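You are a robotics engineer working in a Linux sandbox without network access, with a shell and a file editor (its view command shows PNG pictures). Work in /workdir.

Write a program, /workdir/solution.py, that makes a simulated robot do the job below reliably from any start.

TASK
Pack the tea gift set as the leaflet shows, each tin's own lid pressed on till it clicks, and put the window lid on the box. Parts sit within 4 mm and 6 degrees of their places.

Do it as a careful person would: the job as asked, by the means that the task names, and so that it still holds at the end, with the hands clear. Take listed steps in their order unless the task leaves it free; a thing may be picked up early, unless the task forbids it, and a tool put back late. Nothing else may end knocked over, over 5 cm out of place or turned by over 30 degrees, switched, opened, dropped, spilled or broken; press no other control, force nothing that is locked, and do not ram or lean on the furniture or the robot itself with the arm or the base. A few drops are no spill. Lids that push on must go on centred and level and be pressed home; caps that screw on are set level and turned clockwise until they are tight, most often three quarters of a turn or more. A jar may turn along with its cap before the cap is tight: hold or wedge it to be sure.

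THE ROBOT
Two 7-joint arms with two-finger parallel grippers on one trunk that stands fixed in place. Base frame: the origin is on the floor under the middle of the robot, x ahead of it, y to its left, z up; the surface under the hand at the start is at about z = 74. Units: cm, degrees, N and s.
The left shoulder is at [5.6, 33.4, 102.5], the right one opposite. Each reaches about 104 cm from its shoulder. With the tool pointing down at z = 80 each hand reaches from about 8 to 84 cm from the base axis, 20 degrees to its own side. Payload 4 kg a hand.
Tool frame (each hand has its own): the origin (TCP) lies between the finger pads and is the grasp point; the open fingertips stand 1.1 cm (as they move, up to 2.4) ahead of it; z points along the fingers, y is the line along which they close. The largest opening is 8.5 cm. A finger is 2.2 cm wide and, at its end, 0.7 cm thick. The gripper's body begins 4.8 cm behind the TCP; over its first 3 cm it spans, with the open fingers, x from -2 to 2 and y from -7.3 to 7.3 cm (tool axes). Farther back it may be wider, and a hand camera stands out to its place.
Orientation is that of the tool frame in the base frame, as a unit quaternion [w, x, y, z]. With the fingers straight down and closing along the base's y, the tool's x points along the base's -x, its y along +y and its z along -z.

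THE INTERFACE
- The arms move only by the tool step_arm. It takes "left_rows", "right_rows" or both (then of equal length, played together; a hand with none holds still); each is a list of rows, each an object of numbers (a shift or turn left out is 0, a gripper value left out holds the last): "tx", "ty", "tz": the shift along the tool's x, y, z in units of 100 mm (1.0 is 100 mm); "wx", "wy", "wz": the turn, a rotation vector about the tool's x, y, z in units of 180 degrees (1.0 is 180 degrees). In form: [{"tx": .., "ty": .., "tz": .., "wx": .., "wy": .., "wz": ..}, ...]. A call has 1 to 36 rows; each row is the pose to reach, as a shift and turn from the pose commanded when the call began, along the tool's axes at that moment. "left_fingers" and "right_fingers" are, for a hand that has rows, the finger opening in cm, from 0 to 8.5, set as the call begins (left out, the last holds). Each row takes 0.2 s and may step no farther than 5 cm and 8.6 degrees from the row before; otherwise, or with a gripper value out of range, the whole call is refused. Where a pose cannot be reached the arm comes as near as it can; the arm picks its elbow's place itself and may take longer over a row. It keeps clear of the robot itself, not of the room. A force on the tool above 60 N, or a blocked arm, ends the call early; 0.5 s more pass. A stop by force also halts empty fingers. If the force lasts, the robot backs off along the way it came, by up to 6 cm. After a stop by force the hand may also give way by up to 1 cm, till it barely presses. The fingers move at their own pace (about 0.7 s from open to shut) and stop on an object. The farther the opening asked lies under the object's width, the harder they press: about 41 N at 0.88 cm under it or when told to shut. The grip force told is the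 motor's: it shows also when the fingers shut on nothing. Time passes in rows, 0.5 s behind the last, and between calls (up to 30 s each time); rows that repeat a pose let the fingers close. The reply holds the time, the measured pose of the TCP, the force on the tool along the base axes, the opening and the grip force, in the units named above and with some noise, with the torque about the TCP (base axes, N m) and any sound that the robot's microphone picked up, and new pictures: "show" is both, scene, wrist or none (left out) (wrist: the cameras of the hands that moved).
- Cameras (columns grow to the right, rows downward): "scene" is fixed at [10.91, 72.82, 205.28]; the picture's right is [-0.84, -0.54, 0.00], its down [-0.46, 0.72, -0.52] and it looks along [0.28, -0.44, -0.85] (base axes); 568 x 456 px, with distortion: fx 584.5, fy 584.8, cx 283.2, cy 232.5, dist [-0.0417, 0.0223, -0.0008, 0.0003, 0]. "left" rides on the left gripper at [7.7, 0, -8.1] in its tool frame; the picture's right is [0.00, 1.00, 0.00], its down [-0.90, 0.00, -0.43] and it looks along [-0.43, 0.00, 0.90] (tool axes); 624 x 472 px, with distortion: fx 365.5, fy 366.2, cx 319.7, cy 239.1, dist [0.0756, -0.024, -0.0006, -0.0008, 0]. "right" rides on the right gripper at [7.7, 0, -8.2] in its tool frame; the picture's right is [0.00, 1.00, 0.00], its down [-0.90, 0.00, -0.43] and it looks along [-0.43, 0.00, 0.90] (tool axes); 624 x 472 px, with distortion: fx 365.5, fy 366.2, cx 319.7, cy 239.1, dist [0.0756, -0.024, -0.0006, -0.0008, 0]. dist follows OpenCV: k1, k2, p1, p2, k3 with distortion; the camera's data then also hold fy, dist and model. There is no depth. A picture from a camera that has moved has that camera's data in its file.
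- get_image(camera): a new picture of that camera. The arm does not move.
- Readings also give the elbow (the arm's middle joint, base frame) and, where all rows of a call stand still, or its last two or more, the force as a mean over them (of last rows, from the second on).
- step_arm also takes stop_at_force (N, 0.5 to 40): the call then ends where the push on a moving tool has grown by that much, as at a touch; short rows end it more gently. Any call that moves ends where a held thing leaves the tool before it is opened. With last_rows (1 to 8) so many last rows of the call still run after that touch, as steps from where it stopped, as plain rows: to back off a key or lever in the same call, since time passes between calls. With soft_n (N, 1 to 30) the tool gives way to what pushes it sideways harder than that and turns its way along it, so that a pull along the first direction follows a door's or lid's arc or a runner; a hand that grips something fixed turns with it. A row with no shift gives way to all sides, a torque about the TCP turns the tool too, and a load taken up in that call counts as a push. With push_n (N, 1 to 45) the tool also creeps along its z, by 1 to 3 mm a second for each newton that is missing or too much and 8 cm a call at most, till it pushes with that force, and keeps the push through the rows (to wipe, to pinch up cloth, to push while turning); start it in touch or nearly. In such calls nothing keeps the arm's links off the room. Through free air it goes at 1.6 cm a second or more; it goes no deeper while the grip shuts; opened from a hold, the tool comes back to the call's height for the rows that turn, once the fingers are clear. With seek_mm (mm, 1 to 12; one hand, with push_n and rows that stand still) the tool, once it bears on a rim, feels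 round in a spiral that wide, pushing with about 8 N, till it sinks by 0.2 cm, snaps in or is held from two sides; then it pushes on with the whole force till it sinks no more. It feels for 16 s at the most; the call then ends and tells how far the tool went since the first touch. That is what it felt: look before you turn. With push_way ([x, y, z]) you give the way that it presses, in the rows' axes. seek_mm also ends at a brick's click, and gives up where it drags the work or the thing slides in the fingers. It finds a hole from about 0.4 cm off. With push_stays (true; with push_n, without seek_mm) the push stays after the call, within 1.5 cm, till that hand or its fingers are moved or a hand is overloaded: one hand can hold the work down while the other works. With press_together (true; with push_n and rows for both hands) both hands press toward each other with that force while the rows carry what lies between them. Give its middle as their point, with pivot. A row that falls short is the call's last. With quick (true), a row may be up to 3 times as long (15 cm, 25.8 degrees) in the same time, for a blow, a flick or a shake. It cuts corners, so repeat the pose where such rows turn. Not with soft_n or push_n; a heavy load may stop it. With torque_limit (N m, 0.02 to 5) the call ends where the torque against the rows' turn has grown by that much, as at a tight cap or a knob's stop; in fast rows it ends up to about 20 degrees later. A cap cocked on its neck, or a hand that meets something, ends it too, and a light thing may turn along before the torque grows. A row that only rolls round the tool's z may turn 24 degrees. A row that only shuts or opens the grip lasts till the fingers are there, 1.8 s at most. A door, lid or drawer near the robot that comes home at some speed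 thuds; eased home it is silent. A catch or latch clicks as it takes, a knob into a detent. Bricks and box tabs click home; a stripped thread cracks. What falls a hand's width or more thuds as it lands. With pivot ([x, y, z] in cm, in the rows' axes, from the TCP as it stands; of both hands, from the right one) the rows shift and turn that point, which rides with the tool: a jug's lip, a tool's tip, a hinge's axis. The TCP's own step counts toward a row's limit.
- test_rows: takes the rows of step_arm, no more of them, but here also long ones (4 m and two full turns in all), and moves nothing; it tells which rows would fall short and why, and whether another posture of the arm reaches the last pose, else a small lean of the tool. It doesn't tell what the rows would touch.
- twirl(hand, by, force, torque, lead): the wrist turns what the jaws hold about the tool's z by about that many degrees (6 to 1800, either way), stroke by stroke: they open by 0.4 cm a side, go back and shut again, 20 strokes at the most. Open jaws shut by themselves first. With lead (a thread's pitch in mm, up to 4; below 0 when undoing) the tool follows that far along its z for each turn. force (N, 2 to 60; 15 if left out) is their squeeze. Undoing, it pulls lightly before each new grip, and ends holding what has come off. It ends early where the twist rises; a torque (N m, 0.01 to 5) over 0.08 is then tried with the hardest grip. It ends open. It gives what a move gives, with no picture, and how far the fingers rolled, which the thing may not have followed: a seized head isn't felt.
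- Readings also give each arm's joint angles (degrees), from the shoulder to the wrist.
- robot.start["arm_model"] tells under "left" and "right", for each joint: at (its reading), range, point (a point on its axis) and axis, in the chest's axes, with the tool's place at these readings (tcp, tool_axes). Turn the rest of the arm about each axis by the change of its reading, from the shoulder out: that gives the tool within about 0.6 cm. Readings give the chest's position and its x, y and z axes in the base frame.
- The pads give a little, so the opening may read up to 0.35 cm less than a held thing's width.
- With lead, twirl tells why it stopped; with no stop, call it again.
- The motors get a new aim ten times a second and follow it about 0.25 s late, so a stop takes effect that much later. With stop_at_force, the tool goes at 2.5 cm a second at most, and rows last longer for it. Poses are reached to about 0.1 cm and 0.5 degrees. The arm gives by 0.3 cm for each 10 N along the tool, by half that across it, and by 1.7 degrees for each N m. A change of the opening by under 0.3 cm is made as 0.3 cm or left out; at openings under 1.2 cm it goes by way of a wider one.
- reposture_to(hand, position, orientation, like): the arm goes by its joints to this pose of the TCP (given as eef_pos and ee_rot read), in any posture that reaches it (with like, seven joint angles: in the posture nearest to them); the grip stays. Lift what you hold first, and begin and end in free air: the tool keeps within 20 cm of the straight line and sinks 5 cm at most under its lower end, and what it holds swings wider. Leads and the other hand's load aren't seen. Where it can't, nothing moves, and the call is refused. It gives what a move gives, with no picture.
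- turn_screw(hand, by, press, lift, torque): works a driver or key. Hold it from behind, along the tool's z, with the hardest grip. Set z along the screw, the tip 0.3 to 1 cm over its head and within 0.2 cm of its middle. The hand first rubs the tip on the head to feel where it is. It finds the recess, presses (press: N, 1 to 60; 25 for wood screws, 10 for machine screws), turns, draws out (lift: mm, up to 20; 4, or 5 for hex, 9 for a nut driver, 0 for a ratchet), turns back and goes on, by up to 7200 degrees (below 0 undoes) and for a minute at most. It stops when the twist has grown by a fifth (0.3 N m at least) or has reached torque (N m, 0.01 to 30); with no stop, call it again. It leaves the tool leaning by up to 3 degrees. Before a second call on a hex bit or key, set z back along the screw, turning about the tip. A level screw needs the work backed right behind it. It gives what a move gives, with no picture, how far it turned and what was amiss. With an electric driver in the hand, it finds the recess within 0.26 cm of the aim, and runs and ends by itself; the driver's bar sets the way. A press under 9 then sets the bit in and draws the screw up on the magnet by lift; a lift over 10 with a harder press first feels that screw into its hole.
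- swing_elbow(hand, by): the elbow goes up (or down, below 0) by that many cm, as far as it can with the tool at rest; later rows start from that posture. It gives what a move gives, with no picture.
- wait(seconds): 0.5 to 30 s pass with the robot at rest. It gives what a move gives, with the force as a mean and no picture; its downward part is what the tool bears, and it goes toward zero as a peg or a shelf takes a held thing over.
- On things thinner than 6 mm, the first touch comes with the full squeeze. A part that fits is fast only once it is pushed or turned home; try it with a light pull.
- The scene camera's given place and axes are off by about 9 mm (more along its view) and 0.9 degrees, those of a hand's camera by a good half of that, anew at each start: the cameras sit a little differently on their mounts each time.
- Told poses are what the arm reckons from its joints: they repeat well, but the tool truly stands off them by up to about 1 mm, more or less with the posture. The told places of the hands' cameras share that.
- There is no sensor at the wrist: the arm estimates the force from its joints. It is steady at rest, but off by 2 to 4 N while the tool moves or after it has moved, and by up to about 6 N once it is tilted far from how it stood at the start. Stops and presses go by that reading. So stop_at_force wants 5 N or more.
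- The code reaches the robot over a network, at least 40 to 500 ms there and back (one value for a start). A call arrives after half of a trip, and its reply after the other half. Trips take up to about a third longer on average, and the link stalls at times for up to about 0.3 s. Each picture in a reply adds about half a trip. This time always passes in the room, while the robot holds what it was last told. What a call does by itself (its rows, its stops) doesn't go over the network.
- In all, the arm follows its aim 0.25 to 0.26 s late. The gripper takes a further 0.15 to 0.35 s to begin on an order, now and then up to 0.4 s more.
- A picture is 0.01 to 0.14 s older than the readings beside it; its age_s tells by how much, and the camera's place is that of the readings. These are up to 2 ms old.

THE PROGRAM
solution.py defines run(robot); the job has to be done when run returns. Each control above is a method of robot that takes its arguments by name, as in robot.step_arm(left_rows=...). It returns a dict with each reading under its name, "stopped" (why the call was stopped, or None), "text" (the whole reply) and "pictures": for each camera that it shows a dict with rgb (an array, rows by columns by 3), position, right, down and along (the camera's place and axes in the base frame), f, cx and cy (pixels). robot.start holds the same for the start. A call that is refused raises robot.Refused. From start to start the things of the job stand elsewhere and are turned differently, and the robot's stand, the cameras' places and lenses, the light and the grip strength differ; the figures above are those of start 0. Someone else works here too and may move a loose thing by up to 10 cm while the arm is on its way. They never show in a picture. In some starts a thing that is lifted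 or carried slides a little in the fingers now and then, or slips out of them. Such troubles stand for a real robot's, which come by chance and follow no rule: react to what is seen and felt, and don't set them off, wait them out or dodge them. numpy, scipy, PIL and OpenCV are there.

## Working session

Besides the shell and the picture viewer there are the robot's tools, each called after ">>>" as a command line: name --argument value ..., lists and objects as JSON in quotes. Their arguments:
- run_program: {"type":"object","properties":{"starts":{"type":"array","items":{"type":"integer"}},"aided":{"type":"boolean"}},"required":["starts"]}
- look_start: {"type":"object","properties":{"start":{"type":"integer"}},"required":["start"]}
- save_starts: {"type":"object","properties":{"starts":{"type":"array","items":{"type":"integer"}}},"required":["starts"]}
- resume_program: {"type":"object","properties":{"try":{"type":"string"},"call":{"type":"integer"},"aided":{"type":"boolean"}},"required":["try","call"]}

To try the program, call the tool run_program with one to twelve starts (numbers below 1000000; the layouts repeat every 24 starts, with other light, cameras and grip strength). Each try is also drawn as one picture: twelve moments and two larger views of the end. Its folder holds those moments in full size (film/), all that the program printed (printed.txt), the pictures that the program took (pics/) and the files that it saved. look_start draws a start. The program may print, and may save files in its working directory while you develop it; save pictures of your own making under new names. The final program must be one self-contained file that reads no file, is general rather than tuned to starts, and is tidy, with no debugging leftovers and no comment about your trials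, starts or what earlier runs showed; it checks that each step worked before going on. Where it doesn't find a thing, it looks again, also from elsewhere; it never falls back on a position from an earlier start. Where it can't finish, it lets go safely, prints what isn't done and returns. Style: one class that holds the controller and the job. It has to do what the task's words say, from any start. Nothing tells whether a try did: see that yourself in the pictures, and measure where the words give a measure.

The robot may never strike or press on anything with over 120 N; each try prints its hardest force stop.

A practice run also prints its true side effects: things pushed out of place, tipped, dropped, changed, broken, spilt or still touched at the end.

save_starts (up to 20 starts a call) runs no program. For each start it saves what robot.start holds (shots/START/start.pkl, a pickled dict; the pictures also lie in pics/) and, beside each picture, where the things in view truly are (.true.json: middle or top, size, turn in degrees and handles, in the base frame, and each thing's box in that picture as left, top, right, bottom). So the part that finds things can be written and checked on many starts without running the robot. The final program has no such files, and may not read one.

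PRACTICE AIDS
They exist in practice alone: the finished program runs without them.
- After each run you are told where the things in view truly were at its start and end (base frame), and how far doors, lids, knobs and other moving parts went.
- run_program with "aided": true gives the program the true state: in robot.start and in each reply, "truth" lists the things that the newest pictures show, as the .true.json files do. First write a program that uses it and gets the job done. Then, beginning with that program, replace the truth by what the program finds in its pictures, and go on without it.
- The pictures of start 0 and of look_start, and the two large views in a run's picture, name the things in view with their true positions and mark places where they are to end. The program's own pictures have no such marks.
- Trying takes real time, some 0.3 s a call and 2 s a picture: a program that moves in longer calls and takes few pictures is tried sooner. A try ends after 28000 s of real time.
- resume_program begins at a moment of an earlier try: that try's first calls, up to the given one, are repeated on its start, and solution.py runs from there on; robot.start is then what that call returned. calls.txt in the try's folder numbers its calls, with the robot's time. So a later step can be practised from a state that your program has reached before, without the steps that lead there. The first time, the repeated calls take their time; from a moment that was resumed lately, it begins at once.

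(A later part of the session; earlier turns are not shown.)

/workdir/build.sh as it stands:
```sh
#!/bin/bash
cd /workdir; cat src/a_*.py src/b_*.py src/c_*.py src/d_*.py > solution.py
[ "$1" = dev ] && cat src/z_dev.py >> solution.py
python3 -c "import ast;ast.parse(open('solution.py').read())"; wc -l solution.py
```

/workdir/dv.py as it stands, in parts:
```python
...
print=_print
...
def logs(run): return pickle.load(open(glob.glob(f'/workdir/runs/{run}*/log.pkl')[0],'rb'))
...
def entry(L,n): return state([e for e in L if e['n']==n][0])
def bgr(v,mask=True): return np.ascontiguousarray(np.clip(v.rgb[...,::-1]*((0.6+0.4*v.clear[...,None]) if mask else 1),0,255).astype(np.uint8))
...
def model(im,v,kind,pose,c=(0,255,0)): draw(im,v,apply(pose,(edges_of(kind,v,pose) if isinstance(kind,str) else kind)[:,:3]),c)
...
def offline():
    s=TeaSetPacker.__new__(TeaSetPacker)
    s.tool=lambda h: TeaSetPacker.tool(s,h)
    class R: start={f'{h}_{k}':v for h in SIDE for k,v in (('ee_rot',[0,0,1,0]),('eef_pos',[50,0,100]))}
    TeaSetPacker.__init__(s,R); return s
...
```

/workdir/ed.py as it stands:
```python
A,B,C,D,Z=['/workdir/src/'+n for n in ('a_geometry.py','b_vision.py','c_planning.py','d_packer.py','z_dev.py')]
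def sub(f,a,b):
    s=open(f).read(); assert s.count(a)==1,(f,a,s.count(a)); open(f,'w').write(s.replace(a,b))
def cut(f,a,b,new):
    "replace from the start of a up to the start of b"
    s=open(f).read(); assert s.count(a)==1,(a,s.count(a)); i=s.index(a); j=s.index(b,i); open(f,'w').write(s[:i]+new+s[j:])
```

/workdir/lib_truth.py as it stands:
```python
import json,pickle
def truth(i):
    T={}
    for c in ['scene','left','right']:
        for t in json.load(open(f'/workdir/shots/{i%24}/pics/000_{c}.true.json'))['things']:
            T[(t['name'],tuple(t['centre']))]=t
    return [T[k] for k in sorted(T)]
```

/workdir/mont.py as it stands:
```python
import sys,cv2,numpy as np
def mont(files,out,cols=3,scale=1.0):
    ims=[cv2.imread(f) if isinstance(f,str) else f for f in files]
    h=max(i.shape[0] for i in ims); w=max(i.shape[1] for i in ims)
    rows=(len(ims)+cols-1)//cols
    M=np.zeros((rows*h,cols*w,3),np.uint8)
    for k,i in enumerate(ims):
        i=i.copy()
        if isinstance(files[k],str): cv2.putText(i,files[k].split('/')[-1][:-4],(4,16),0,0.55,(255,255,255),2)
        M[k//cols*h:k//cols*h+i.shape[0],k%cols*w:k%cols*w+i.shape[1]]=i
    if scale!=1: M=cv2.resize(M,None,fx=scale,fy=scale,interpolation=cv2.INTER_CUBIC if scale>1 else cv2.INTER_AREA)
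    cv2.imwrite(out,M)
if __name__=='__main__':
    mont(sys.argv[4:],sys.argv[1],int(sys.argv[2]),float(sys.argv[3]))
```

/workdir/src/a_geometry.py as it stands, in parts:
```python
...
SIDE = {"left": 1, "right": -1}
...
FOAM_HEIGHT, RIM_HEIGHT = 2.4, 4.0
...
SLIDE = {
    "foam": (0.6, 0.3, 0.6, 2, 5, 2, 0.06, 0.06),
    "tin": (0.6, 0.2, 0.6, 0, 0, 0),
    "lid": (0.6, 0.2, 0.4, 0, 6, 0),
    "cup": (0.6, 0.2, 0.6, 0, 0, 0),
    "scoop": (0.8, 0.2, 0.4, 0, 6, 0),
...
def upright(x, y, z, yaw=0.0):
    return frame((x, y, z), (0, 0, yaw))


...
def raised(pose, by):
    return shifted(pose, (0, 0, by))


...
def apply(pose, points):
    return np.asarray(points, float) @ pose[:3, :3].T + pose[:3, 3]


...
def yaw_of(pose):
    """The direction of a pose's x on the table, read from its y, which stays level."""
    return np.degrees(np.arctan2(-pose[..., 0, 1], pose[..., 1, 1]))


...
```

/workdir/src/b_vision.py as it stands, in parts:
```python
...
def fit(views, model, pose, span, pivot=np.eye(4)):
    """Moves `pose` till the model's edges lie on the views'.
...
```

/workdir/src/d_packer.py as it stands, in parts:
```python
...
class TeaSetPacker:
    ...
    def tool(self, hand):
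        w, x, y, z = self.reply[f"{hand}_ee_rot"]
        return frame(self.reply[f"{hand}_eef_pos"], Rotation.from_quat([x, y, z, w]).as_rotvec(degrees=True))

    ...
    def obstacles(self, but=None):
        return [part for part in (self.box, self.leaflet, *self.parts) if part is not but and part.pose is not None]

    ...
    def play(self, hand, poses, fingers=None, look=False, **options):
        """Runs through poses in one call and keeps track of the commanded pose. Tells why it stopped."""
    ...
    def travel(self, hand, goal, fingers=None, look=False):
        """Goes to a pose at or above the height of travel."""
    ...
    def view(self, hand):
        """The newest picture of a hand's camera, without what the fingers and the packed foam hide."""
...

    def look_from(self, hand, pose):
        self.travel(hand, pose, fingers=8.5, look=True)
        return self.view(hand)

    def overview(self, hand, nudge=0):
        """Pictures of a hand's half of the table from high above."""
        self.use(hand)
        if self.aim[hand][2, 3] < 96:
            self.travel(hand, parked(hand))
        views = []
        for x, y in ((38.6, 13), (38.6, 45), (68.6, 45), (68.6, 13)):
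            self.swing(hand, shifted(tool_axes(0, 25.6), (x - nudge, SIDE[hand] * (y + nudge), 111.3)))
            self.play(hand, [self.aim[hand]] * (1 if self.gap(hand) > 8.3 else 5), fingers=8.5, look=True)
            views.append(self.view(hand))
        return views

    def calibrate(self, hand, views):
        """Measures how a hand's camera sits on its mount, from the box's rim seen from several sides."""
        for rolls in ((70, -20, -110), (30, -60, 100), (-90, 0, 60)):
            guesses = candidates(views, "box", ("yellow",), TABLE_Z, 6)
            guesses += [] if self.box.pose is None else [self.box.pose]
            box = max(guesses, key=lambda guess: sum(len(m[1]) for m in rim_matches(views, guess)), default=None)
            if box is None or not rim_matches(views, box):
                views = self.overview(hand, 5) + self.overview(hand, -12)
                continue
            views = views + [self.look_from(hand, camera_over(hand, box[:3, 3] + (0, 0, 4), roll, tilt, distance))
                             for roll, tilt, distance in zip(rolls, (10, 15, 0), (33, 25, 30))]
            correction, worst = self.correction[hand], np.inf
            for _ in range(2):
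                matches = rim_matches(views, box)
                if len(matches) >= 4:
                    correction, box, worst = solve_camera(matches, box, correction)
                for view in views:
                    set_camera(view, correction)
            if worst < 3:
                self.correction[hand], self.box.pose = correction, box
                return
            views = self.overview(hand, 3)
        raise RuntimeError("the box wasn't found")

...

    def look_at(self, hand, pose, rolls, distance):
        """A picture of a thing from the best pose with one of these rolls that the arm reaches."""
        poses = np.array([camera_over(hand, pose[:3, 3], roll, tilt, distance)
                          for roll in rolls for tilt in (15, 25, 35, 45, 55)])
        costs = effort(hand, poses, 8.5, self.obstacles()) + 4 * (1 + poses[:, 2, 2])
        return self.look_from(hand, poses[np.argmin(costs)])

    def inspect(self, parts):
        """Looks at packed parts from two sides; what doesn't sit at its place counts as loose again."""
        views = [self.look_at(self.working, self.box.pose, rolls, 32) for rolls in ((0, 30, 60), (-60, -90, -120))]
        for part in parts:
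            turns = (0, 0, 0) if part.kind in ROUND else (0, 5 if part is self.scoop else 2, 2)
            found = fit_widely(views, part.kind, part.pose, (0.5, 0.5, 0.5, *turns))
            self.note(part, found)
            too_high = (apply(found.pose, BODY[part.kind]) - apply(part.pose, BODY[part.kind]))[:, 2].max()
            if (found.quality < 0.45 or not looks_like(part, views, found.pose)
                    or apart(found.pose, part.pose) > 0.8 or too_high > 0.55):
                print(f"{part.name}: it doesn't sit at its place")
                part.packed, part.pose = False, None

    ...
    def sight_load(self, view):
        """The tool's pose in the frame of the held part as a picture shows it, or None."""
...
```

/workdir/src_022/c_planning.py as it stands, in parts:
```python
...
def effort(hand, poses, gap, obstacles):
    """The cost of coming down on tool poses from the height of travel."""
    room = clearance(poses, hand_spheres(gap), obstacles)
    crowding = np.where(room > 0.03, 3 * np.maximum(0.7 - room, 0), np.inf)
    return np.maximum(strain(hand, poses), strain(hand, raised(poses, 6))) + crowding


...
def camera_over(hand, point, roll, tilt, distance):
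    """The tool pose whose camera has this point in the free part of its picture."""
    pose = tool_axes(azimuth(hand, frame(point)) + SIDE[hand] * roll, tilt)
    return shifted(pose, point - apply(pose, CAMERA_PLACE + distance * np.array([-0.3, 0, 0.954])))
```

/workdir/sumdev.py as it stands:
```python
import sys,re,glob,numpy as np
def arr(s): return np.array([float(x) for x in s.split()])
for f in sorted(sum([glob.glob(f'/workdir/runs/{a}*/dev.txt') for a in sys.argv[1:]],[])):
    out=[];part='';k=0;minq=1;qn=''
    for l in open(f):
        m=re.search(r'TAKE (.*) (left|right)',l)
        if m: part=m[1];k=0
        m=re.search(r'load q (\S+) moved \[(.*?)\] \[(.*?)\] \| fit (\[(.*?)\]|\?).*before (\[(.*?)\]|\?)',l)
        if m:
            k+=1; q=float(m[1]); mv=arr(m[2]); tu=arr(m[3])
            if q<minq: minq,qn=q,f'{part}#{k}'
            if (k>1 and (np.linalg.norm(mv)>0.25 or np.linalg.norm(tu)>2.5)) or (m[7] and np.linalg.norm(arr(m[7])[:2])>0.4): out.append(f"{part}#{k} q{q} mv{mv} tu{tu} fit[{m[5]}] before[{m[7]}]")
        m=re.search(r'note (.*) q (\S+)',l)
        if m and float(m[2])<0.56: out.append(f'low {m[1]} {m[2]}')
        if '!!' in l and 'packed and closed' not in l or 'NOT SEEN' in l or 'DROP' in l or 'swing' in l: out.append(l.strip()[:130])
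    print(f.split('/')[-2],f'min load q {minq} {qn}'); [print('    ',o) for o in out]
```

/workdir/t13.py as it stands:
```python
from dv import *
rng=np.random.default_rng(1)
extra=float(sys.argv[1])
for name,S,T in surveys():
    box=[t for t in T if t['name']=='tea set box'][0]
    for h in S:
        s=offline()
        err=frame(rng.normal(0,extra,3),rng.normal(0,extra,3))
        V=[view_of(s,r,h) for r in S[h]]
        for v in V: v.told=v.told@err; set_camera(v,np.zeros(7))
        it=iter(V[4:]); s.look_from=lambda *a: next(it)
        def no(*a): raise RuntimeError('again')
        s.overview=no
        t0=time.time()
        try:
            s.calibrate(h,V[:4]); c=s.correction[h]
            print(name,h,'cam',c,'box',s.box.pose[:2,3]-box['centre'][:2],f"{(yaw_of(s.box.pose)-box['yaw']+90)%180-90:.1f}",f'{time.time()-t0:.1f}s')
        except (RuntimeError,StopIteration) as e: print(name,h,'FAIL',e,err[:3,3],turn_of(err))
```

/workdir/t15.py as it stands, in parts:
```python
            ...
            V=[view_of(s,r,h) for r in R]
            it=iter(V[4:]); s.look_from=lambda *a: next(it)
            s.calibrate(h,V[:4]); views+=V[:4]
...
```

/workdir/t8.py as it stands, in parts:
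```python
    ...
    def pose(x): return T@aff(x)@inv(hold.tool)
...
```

View /workdir/view/a.png

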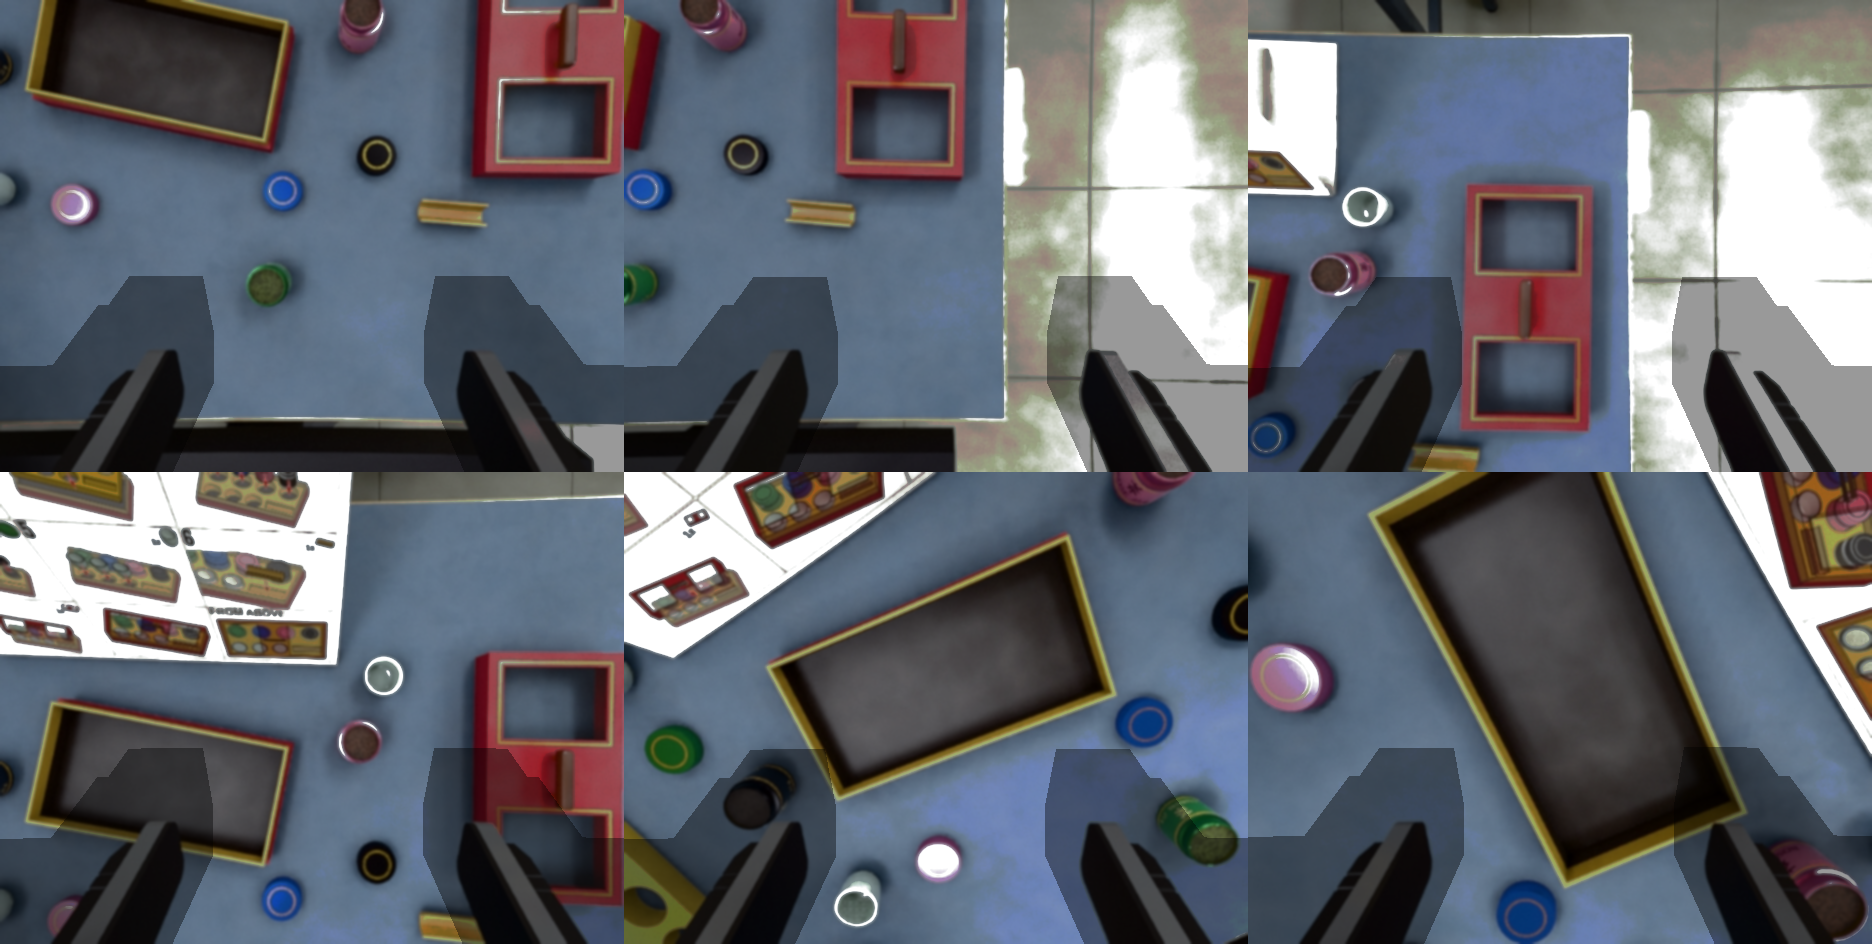

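```bash
cd /workdir && grep -h "scoop rests" runs/025_*/dev.txt; cp -r src src_025; cat > /tmp/e.py <<'E'
import sys; sys.path.insert(0,'/workdir')
from ed import *
cut(D,"    def look_from(self, hand, pose):","    def overview(self",'''    def look_at(self, hand, pose, roll, distance):
        """A picture of a place, with the wrist rolled as nearly as asked as the arm does with ease."""
        options = list(itertools.product(range(-60, 61, 15), range(0, 51, 10)))
        poses = np.array([camera_over(hand, pose[:3, 3], roll + more, tilt, distance) for more, tilt in options])
        costs = effort(hand, poses, 8.5, self.obstacles()) + 0.03 * np.abs(np.subtract(options, (0, 10))).sum(1)
        try:
            self.travel(hand, poses[np.argmin(costs)], fingers=8.5, look=True)
        except RuntimeError:
            self.play(hand, [self.aim[hand]], look=True)
        return self.view(hand)

''')
cut(D,"    def look_at(self, hand, pose, rolls, distance):","    def inspect(self","")
sub(D,"for rolls in ((70, -20, -110), (30, -60, 100), (-90, 0, 60)):","for turn in (0, -30, 20):")
cut(D,"            views = views + [self.look_from(","            correction, worst =",'''            views = views + [self.look_at(hand, raised(box, RIM_HEIGHT), roll + turn, distance)
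                             for roll, distance in ((70, 33), (-20, 25), (-110, 30))]
''')
sub(D,"views = [self.look_at(self.working, self.box.pose, rolls, 32) for rolls in ((0, 30, 60), (-60, -90, -120))]","views = [self.look_at(self.working, self.box.pose, roll, 32) for roll in (30, -90)]")
E
python3 /tmp/e.py; sed -i 's/s.look_from=/s.look_at=/' t13.py t15.py; cat > /tmp/a.py <<'E'
import sys; sys.path.insert(0,'/workdir')
from dv import *
from lib_truth import truth
for n in range(200,224):
    b=[t for t in truth(n) if t['name']=='tea set box'][0]
    s=offline(); out=[]
    for h in SIDE:
        for roll,dist,z in ((70,33,78),(-20,25,78),(-110,30,78),(30,32,74),(-90,32,74)):
            options = list(itertools.product(range(-60, 61, 15), range(0, 51, 10)))
            poses = np.array([camera_over(h, np.array([*b['centre'][:2],z]), roll + more, tilt, dist) for more, tilt in options])
            costs = effort(h, poses, 8.5, []) + 0.03 * np.abs(np.subtract(options, (0, 10))).sum(1)
            k=np.argmin(costs); out.append(f"{roll+options[k][0]}/{options[k][1]}:{costs[k]:.1f}")
    print(n%24,b['centre'][:2],' '.join(out))
E
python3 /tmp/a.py
```

```text
[195 586]   scoop rests [([54.6, -5.6, 76.9], 0)]
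[186 554]   scoop rests [([55.4, 8.2, 76.9], 0)]
[209 562]   scoop rests [([61.4, -10.3, 76.9], 0)]
[196 526]   scoop rests [([68.5, -7.5, 76.9], 0)]
[199 548]   scoop rests [([55.5, -2.1, 76.9], 0)]
8 [64.6, 6.3] 55/20:2.2 -20/10:1.3 -65/20:3.1 30/10:1.4 -60/20:2.6 55/30:2.6 -20/20:1.5 -50/30:3.8 30/20:1.7 -60/30:3.0
9 [64.3, -1.0] 55/30:2.5 -20/10:1.3 -50/20:3.5 30/20:1.6 -60/20:2.8 55/30:2.5 -20/10:1.3 -65/30:3.4 30/20:1.6 -60/20:2.6
10 [59.8, -1.3] 55/20:2.2 -20/10:1.3 -65/20:3.1 30/10:1.4 -60/20:2.6 70/30:2.1 -20/10:1.2 -110/0:3.0 30/10:1.4 -75/20:2.2
11 [59.2, -4.1] 55/20:2.2 -20/10:1.3 -65/20:3.3 30/10:1.4 -60/20:2.6 70/20:1.8 -20/10:1.2 -110/0:2.5 30/10:1.4 -75/10:1.9
12 [46.7, -3.6] 70/10:1.5 -20/10:1.1 -110/10:1.5 30/10:1.3 -90/10:1.4 70/10:1.4 -20/10:1.0 -110/10:1.4 30/10:1.2 -90/10:1.3
13 [57.8, 0.5] 70/20:1.8 -20/10:1.2 -110/0:2.6 30/10:1.4 -75/10:2.0 70/20:2.0 -20/10:1.2 -110/0:2.8 30/10:1.4 -75/20:2.2
14 [63.5, -3.0] 55/30:2.5 -20/10:1.3 -50/20:3.5 30/20:1.6 -60/30:2.9 55/20:2.2 -20/10:1.3 -65/20:3.2 30/10:1.4 -60/20:2.6
15 [47.8, -6.7] 70/10:1.5 -20/10:1.2 -110/0:1.8 30/10:1.3 -90/10:1.5 70/10:1.4 -20/10:1.0 -110/10:1.4 30/10:1.2 -90/10:1.3
16 [49.8, 0.5] 70/10:1.5 -20/10:1.1 -110/10:1.5 30/10:1.3 -90/10:1.4 70/10:1.5 -20/10:1.1 -110/10:1.6 30/10:1.3 -90/10:1.4
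17 [56.2, -5.2] 70/30:2.1 -20/10:1.2 -65/20:3.1 30/10:1.4 -75/20:2.4 70/10:1.5 -20/10:1.1 -110/0:1.8 30/10:1.3 -90/10:1.5
18 [59.1, 7.4] 70/10:1.7 -20/10:1.2 -110/0:2.0 30/10:1.3 -90/10:1.5 55/30:2.5 -20/10:1.3 -65/30:3.4 30/20:1.6 -60/20:2.6
19 [58.5, 7.0] 70/10:1.6 -20/10:1.2 -110/0:1.9 30/10:1.3 -90/10:1.5 55/20:2.4 -20/10:1.3 -65/30:3.4 30/10:1.6 -60/20:2.6
20 [52.2, 5.1] 70/10:1.5 -20/10:1.1 -110/10:1.5 30/10:1.2 -90/10:1.4 70/20:1.8 -20/10:1.2 -110/0:2.3 30/10:1.4 -90/10:1.8
21 [54.2, 2.5] 70/10:1.5 -20/10:1.1 -110/0:1.8 30/10:1.3 -90/10:1.4 70/20:1.8 -20/10:1.2 -110/0:2.3 30/10:1.3 -90/10:1.8
22 [40.8, -3.0] 70/10:1.4 -20/10:1.0 -110/10:1.4 30/10:1.2 -90/10:1.3 70/10:1.3 -20/0:1.4 -110/10:1.4 30/0:1.5 -90/10:1.3
23 [58.1, -2.3] 70/30:2.1 -20/10:1.2 -65/20:3.1 30/10:1.4 -75/20:2.4 70/20:1.8 -20/10:1.2 -110/0:2.4 30/10:1.4 -75/10:1.9
0 [50.5, 7.4] 70/10:1.4 -20/10:1.0 -110/10:1.5 30/10:1.2 -90/10:1.4 70/20:1.8 -20/10:1.2 -110/0:2.3 30/10:1.4 -90/10:1.9
1 [57.7, 3.4] 70/20:1.8 -20/10:1.2 -110/0:2.2 30/10:1.3 -90/10:1.7 70/30:2.1 -20/10:1.3 -65/20:3.1 30/10:1.4 -75/20:2.5
2 [50.8, 3.2] 70/10:1.5 -20/10:1.1 -110/10:1.5 30/10:1.2 -90/10:1.4 70/10:1.5 -20/10:1.2 -110/0:1.8 30/10:1.3 -90/10:1.5
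3 [39.7, -2.5] 70/10:1.4 -20/10:1.0 -110/10:1.4 30/10:1.2 -90/10:1.3 70/10:1.3 -20/0:1.4 -110/10:1.4 30/0:1.5 -90/10:1.3
4 [58.5, 1.6] 70/20:1.8 -20/10:1.2 -110/0:2.6 30/10:1.4 -75/10:2.0 70/30:2.1 -20/10:1.2 -65/20:3.1 30/10:1.4 -75/20:2.4
5 [46.4, 11.8] 70/10:1.3 -20/0:1.4 -110/10:1.4 30/0:1.5 -90/10:1.3 70/20:1.8 -20/10:1.2 -110/0:2.4 30/10:1.4 -75/10:1.9
6 [59.4, -3.2] 55/20:2.2 -20/10:1.3 -65/20:3.2 30/10:1.4 -60/20:2.6 70/20:1.8 -20/10:1.2 -110/0:2.6 30/10:1.4 -75/10:2.0
7 [61.1, -0.6] 55/20:2.2 -20/10:1.3 -65/20:3.2 30/10:1.4 -60/20:2.6 55/20:2.2 -20/10:1.3 -65/20:3.1 30/10:1.4 -60/20:2.6
```

```bash
cd /workdir && ./build.sh dev
```

```text
1430 solution.py
```

>>> run_program --starts '[128,129,134,138]' --aided true

```text
start 128: the program ran to its end; ended at 584 s after 212 calls; force stops 0; side effects: none; picture: runs/026_start128/film.png
truly, at the start (base frame, cm): tea set box middle [64.6, 6.3, 76.0], turned -101.0 degrees; foam insert middle [64.8, 50.6, 75.2], turned -177.0 degrees; jasmine tea tin middle [37.8, -6.4, 76.6], turned -84.0 degrees; oolong tea tin middle [39.3, 33.7, 76.6], turned 76.0 degrees; rose tea tin middle [69.5, -17.4, 76.6], turned 18.0 degrees; smoked tea tin middle [64.7, 28.3, 76.6], turned -61.0 degrees; tasting cup middle [82.2, 33.1, 75.9], turned 178.0 degrees; tasting cup middle [77.3, -20.3, 75.9], turned -129.0 degrees; tasting cup middle [49.4, 27.3, 75.9], turned -172.0 degrees; bamboo scoop middle [46.6, -29.2, 74.9], turned -95.0 degrees; window lid middle [65.5, -39.8, 77.2], turned 179.0 degrees; jasmine tin lid middle [73.3, 33.6, 74.6], turned -94.0 degrees; oolong tin lid middle [49.4, -7.8, 74.6], turned -72.0 degrees; rose tin lid middle [47.5, 18.2, 74.6], turned -175.0 degrees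; smoked tin lid middle [54.0, -19.8, 74.6], turned -76.0 degrees
truly, at the end (base frame, cm): tea set box middle [64.7, 6.4, 76.0], turned -101.0 degrees; foam insert middle [64.8, 6.4, 75.6], turned -100.0 degrees; jasmine tea tin middle [69.8, 15.6, 77.0], turned -64.0 degrees; oolong tea tin middle [68.6, 9.1, 77.0], turned 101.0 degrees; rose tea tin middle [67.4, 2.6, 77.0], turned 5.0 degrees; smoked tea tin middle [66.2, -3.8, 77.0], turned -84.0 degrees; tasting cup middle [63.4, 17.4, 76.3], turned -138.0 degrees; tasting cup middle [62.3, 11.5, 76.3], turned 171.0 degrees; bamboo scoop middle [59.8, -1.7, 76.9], turned 80.0 degrees; window lid middle [64.7, 6.4, 79.6], turned -101.0 degrees; jasmine tin lid middle [69.8, 15.6, 79.3], turned -111.0 degrees; oolong tin lid middle [68.6, 9.1, 79.3], turned -52.0 degrees; rose tin lid middle [67.4, 2.6, 79.3], turned -167.0 degrees; smoked tin lid middle [66.2, -3.8, 79.3], turned -63.0 degrees
The set is packed and closed.

start 129: the program ran to its end; ended at 608 s after 220 calls; force stops 0; side effects: none; picture: runs/026_start129/film.png
truly, at the start (base frame, cm): tea set box middle [64.3, -1.0, 76.0], turned -90.0 degrees; foam insert middle [80.7, 36.8, 75.2], turned 163.0 degrees; jasmine tea tin middle [57.5, -35.2, 76.6], turned -179.0 degrees; oolong tea tin middle [47.9, 3.5, 76.6], turned -130.0 degrees; rose tea tin middle [70.9, -22.1, 76.6], turned 146.0 degrees; smoked tea tin middle [49.4, 22.1, 76.6], turned -179.0 degrees; tasting cup middle [61.6, 20.1, 75.9], turned 156.0 degrees; tasting cup middle [78.3, -9.0, 75.9], turned 27.0 degrees; tasting cup middle [80.2, 1.9, 75.9], turned -169.0 degrees; bamboo scoop middle [48.2, -23.7, 74.9], turned -72.0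 degrees; window lid middle [66.5, -51.6, 77.2], turned -3.0 degrees; jasmine tin lid middle [71.0, 19.7, 74.6], turned -58.0 degrees; oolong tin lid middle [44.2, -10.8, 74.6], turned -170.0 degrees; rose tin lid middle [59.2, 38.6, 74.6], turned 136.0 degrees; smoked tin lid middle [60.5, -26.0, 74.6], turned 34.0 degrees
truly, at the end (base frame, cm): tea set box middle [64.5, -0.9, 76.0], turned -89.0 degrees; foam insert middle [64.6, -1.0, 75.6], turned -89.0 degrees; jasmine tea tin middle [67.7, 9.0, 77.0], turned -170.0 degrees; oolong tea tin middle [67.9, 2.4, 77.0], turned -104.0 degrees; rose tea tin middle [67.9, -4.1, 77.0], turned 147.0 degrees; tasting cup middle [61.2, 9.5, 76.3], turned -119.0 degrees; tasting cup middle [61.2, 3.6, 76.3], turned -96.0 degrees; bamboo scoop middle [61.4, -9.9, 76.9], turned -89.0 degrees; window lid middle [64.6, -0.9, 79.6], turned 91.0 degrees; jasmine tin lid middle [67.7, 9.0, 79.3], turned -62.0 degrees; oolong tin lid middle [67.9, 2.4, 79.3], turned -133.0 degrees; rose tin lid middle [67.9, -4.1, 79.3], turned 107.0 degrees
The set is packed and closed.

start 134: the program ran to its end; ended at 560 s after 211 calls; force stops 0; side effects: none; picture: runs/026_start134/film.png
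truly, at the start (base frame, cm): tea set box middle [63.5, -3.0, 76.0], turned -90.0 degrees; foam insert middle [77.0, 34.1, 75.2], turned -178.0 degrees; jasmine tea tin middle [77.8, -7.4, 76.6], turned 115.0 degrees; oolong tea tin middle [63.9, 19.1, 76.6], turned 132.0 degrees; rose tea tin middle [42.7, -20.1, 76.6], turned -127.0 degrees; smoked tea tin middle [79.0, 18.7, 76.6], turned 171.0 degrees; tasting cup middle [41.4, 2.3, 75.9], turned 56.0 degrees; tasting cup middle [66.7, -29.3, 75.9], turned -89.0 degrees; tasting cup middle [46.2, 10.9, 75.9], turned -20.0 degrees; bamboo scoop middle [43.5, -9.0, 74.9], turned -62.0 degrees; window lid middle [70.8, -43.8, 77.2], turned 177.0 degrees; jasmine tin lid middle [42.1, 30.2, 74.6], turned -132.0 degrees; oolong tin lid middle [57.0, -27.0, 74.6], turned 65.0 degrees; rose tin lid middle [77.6, 1.5, 74.6], turned 95.0 degrees; smoked tin lid middle [78.3, -30.0, 74.6], turned 43.0 degrees
truly, at the end (base frame, cm): tea set box middle [63.5, -2.8, 76.0], turned -89.0 degrees; foam insert middle [63.6, -2.8, 75.6], turned -89.0 degrees; jasmine tea tin middle [66.7, 7.2, 77.0], turned 116.0 degrees; rose tea tin middle [66.8, -6.0, 77.0], turned -157.0 degrees; smoked tea tin middle [67.0, -12.6, 77.0], turned 154.0 degrees; tasting cup middle [60.1, -4.0, 76.3], turned 27.0 degrees; tasting cup middle [60.1, 7.6, 76.3], turned -13.0 degrees; bamboo scoop middle [60.3, -11.7, 76.9], turned -89.0 degrees; window lid middle [63.6, -2.8, 79.6], turned -89.0 degrees; jasmine tin lid middle [66.7, 7.2, 79.3], turned -150.0 degrees; oolong tin lid middle [66.7, 0.6, 79.3], turned 60.0 degrees; rose tin lid middle [66.8, -6.0, 79.3], turned 127.0 degrees; smoked tin lid middle [67.0, -12.6, 79.3],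 turned 121.0 degrees
The set is packed and closed.

start 138: the program ran to its end; ended at 546 s after 208 calls; force stops 0; side effects: none; picture: runs/026_start138/film.png
truly, at the start (base frame, cm): tea set box middle [59.1, 7.4, 76.0], turned -90.0 degrees; foam insert middle [63.2, 51.6, 75.2], turned -4.0 degrees; jasmine tea tin middle [73.3, -0.5, 76.6], turned -137.0 degrees; oolong tea tin middle [66.2, 26.4, 76.6], turned 174.0 degrees; rose tea tin middle [72.4, -10.4, 76.6], turned -162.0 degrees; smoked tea tin middle [48.1, 33.0, 76.6], turned -5.0 degrees; tasting cup middle [38.9, 14.7, 75.9], turned 94.0 degrees; tasting cup middle [32.0, -16.0, 75.9], turned 77.0 degrees; tasting cup middle [75.0, 12.2, 75.9], turned -98.0 degrees; bamboo scoop middle [45.6, -0.6, 74.9], turned 83.0 degrees; window lid middle [64.3, -32.7, 77.2], turned -11.0 degrees; jasmine tin lid middle [77.6, 34.5, 74.6], turned -61.0 degrees; oolong tin lid middle [53.2, -16.2, 74.6], turned -46.0 degrees; rose tin lid middle [58.1, 31.4, 74.6], turned -60.0 degrees; smoked tin lid middle [64.1, -12.0, 74.6], turned -6.0 degrees
truly, at the end (base frame, cm): tea set box middle [59.2, 7.4, 76.0], turned -90.0 degrees; foam insert middle [59.3, 7.4, 75.6], turned -90.0 degrees; jasmine tea tin middle [62.5, 17.3, 77.0], turned -143.0 degrees; oolong tea tin middle [62.5, 10.6, 77.0], turned -180.0 degrees; rose tea tin middle [62.5, 4.0, 77.0], turned -168.0 degrees; smoked tea tin middle [62.5, -2.5, 77.0], turned -23.0 degrees; tasting cup middle [55.9, 17.8, 76.3], turned 100.0 degrees; tasting cup middle [55.9, 12.1, 76.3], turned -98.0 degrees; bamboo scoop middle [55.9, -1.5, 76.9], turned 90.0 degrees; window lid middle [59.3, 7.4, 79.6],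 turned 90.0 degrees; jasmine tin lid middle [62.5, 17.3, 79.3], turned -80.0 degrees; oolong tin lid middle [62.5, 10.6, 79.3], turned -21.0 degrees; rose tin lid middle [62.5, 4.0, 79.3], turned -83.0 degrees; smoked tin lid middle [62.5, -2.5, 79.3], turned -19.0 degrees
The set is packed and closed.
```

```bash
cd /workdir; python3 sumdev.py 026; grep -h calib runs/026*/dev.txt; tail -12 runs/026_start128/dev.txt | cut -c1-220
```

```text
026_start128 min load q 0.54 smoked tin#1
     low smoked lid 0.52
     scoop#2 q0.88 mv[-0.16  0.2  -0.07] tu[0. 1. 0.] fit[ 0.01 -0.18  0.18] before[ 0.23 -0.11 -0.06]
026_start129 min load q 0.58 smoked tin#2
     scoop#3 q0.81 mv[-1.24  0.01  0.06] tu[ 0.  -1.8 -0. ] fit[ 0.07 -1.19  0.16] before[ 0.06 -0.05 -0.11]
026_start134 min load q 0.62 smoked tin#2
026_start138 min load q 0.68 smoked tin#2
[13 47] calib left [ 0.24  0.05  1.28 -0.44  0.23 -0.05 -0.13] [-0.12  0.08  0.  ] dyaw -0.3 tilt 0.0/0
[25 86] calib right [ 0.18 -0.88  0.24  0.29 -0.52 -0.14  0.1 ] [-0.19 -0.22  0.  ] dyaw -0.3 tilt 0.0/0
[13 46] calib left [ 0.21  0.24 -0.82 -0.76  0.26  0.35 -0.01] [0.1  0.03 0.  ] dyaw -0.0 tilt 0.0/0
[25 86] calib right [ 0.13  0.16 -0.44 -0.24 -0.03 -0.49  0.06] [ 0.08 -0.13  0.  ] dyaw -0.1 tilt 0.0/0
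[13 46] calib left [ 0.22  0.34  0.47  0.4  -0.03 -0.42 -0.17] [0.03 0.   0.  ] dyaw -0.1 tilt 0.0/0
[25 83] calib right [-0.08 -0.03 -0.18  0.08 -0.43  0.17 -0.58] [0.02 0.07 0.  ] dyaw 0.0 tilt 0.0/0
[13 48] calib left [ 0.08  0.1  -0.23  0.09 -0.09  0.13 -0.01] [ 0.07 -0.07  0.  ] dyaw 0.2 tilt 0.0/0
[25 88] calib right [-0.45 -0.18  0.43 -0.17  0.35  0.06  0.08] [0.11 0.1  0.  ] dyaw 0.2 tilt 0.0/0
[196 537]   note cup 3 q 0.87 [-0.02  0.22 -0.11] tilt 0.0
[196 537]   note scoop q 0.95 [-0.11  0.05  0.02] tilt 0.1
[196 537] TAKE window lid right tilt 14 from [ 65.29 -39.95  74.  ] cost 10.7
[197 543]   note window lid q 0.96 [-0.09 -0.    0.  ] tilt 0.0
[200 549]   load q 0.98 moved [ 0.   -0.15  0.01] [-0.1 -0.1 -0.1] | fit [-0.3  -0.13 -0.04] dyaw -0.0 tilt 0.2/0 | before [-0.29  0.01 -0.05] dyaw 0.1 tilt 0.0/0 gap 1.4
[204 559]   load q 0.97 moved [-0.02  0.13  0.02] [0.1 0.1 0.2] | fit [-0.09 -0.23  0.  ] dyaw -0.2 tilt 0.3/0 | before [ 0.03 -0.23 -0.02] dyaw -0.4 tilt 0.2/0 gap 1.4
[204 559]   target box-true [-0.08 -0.24  0.  ] dyaw 0.4 tilt 0.0/0 | local [0. 0.] | local-true 
[206 564]     right at [64.58  5.7  83.84] e [ 0.05 -0.03  0.37] F [-1.2, 1.1, 2.8] d): touch 
[206 564]   load q 0.98 moved [-0.    0.04 -0.01] [0.  0.1 0. ] | fit [-0.06 -0.25  0.07] dyaw 0.3 tilt 0.1/0 | before [-0.02 -0.26  0.08] dyaw 0.3 tilt 0.1/0 gap 1.4
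[210 577]   note window lid q 0.99 [-0.04  0.03 -0.  ] tilt 0.0
!! The set is packed and closed.
[211 583] END [] cpu 32
```

View /workdir/runs/026_start128/film.png

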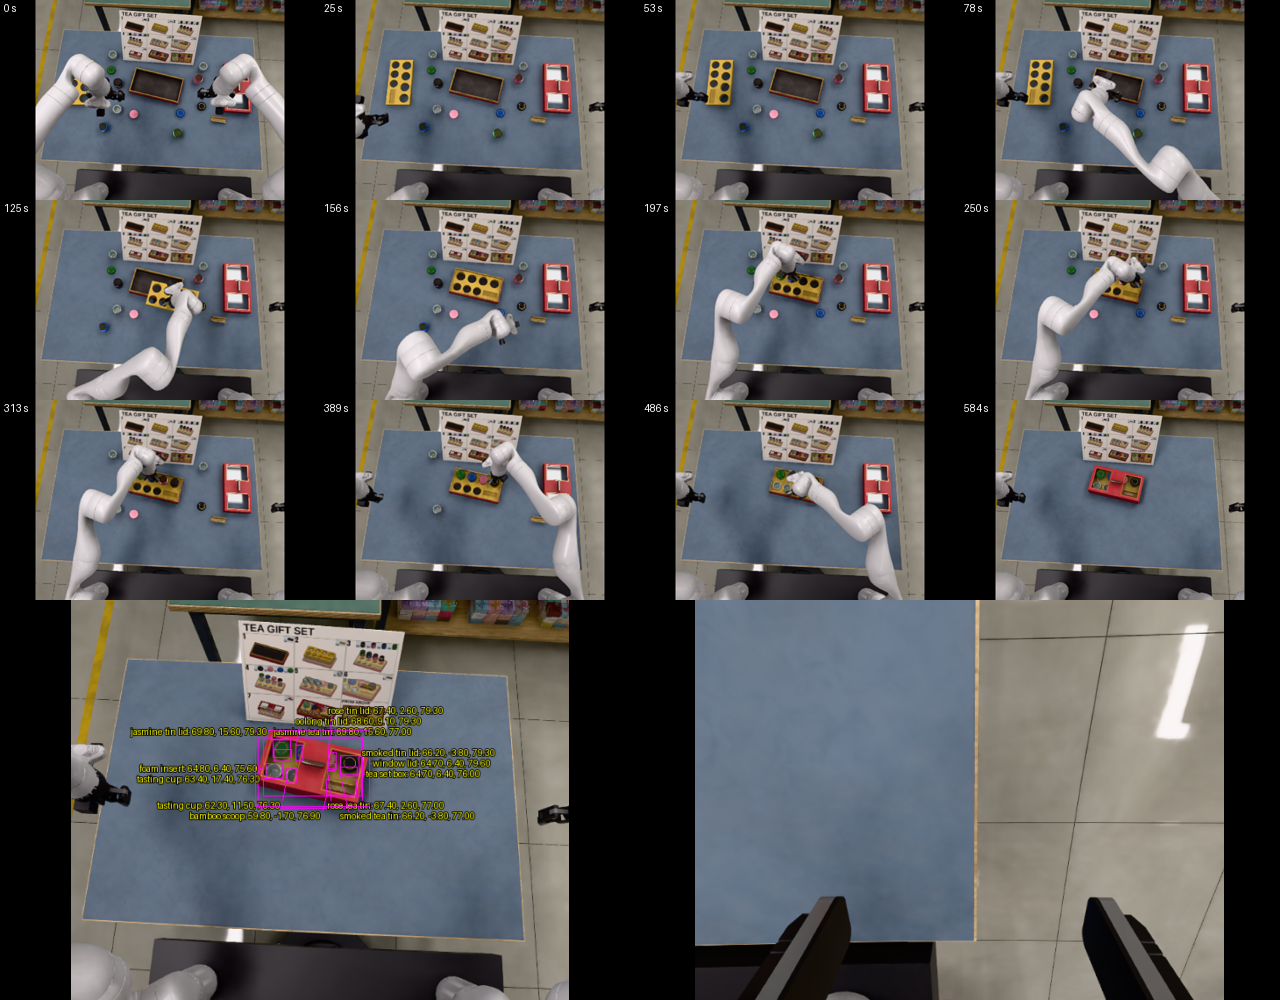

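```bash
cd /workdir && grep -n -A12 "TAKE scoop" runs/026_start129/dev.txt | cut -c1-200; cat > /tmp/a.py <<'E'
import sys; sys.path.insert(0,'/workdir')
from dv import *
import re,os
L=logs('026_start129')
txt=open('runs/026_start129/dev.txt').read()
part=txt[txt.index('TAKE scoop'):]
ns=[int(x) for x in re.findall(r'\[(\d+) \d+\]   load q',part)[:3]]
ims=[]
for n in ns:
    s,v=entry(L,n); hold=s.load.hold; hand=s.load.hand
    im=bgr(v); model(im,v,'scoop',s.tool(hand)@inv(hold.seen),(0,255,0))
    seen=s.sight_load(v); model(im,v,'scoop',s.tool(hand)@inv(seen),(0,0,255)); ims.append(im)
    pads = apply(hold.seen, (0, 0, 1.5)); centre = upright(*pads, yaw_of(hold.seen))
    print([(round(f.quality,2),(inv(s.tool(hand)@inv(hold.seen))@f.pose)[:3,3]) for f in [fit([v],'scoop',s.tool(hand)@inv(hold.seen),np.multiply(SLIDE['scoop'],k),centre) for k in (0.4,1,2)]])
os.system('rm -f view/a.png'); cv2.imwrite('view/a.png',np.hstack(ims))
E
python3 /tmp/a.py
```

```text
117:[191 523] TAKE scoop right tilt 0 from [ 48.26 -23.74  74.  ] cost 7.6
118-[193 530]   note scoop q 0.96 [-0.   -0.08  0.  ] tilt 0.0
119-[196 537]   load q 0.93 moved [0.14 0.07 0.22] [ 0.  -0.6  0. ] | fit [-0.06 -0.03  0.17] dyaw 0.2 tilt 0.6/1 | before [ 0.05 -0.13 -0.05] dyaw 0.2 tilt 0.1/1 gap 2.68
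120-[198 541]   load q 0.81 moved [-0.06  0.03 -0.04] [ 0.   0.1 -0. ] | fit [-0.01  0.    0.2 ] dyaw 0.3 tilt 0.5/1 | before [ 0.02 -0.06  0.02] dyaw 0.3 tilt 0.3/1 gap 2.68
121-[198 541]   note scoop q 1.00  tilt 0.0
122-[198 541]   target box-true [ 0.13 -0.12  0.  ] dyaw 0.0 tilt 0.0/0 | local [0.02 0.02] | local-true [ 0.06 -0.1   0.  ] dyaw -0.1 tilt 0.0/0
123-[202 552]   load q 0.81 moved [-1.24  0.01  0.06] [ 0.  -1.8 -0. ] | fit [ 0.07 -1.19  0.16] dyaw -0.2 tilt 2.3/2 | before [ 0.06 -0.05 -0.11] dyaw -0.2 tilt 0.1/2 gap 2.68
124-[203 554]   scoop rests [([61.4, -10.0, 76.9], 0)]
125-[206 565]   note cup 1 q 0.93 [0.27 0.06 0.01] tilt 0.0
126-[206 565]   note cup 2 q 1.00 [0.11 0.02 0.01] tilt 0.0
127-[206 565]   note cup 3 q 1.00 [ 0.09 -0.01  0.02] tilt 0.0
128-[206 565]   note scoop q 0.99 [ 0.03 -0.29  0.11] tilt 1.5
129-[206 565] TAKE window lid right tilt 14 from [ 66.42 -51.75  74.  ] cost 10.4
[(np.float64(0.87), array([0.13, 0.07, 0.14])), (np.float64(0.91), array([0.14, 0.07, 0.21])), (np.float64(0.91), array([0.14, 0.07, 0.23]))]
[(np.float64(0.81), array([-0.06,  0.03, -0.03])), (np.float64(0.79), array([-0.07,  0.03, -0.05])), (np.float64(0.79), array([-0.06,  0.03, -0.07]))]
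[(np.float64(0.72), array([0.27, 0.01, 0.07])), (np.float64(0.72), array([0.3 , 0.01, 0.11])), (np.float64(0.85), array([-1.09,  0.01,  0.12]))]
```

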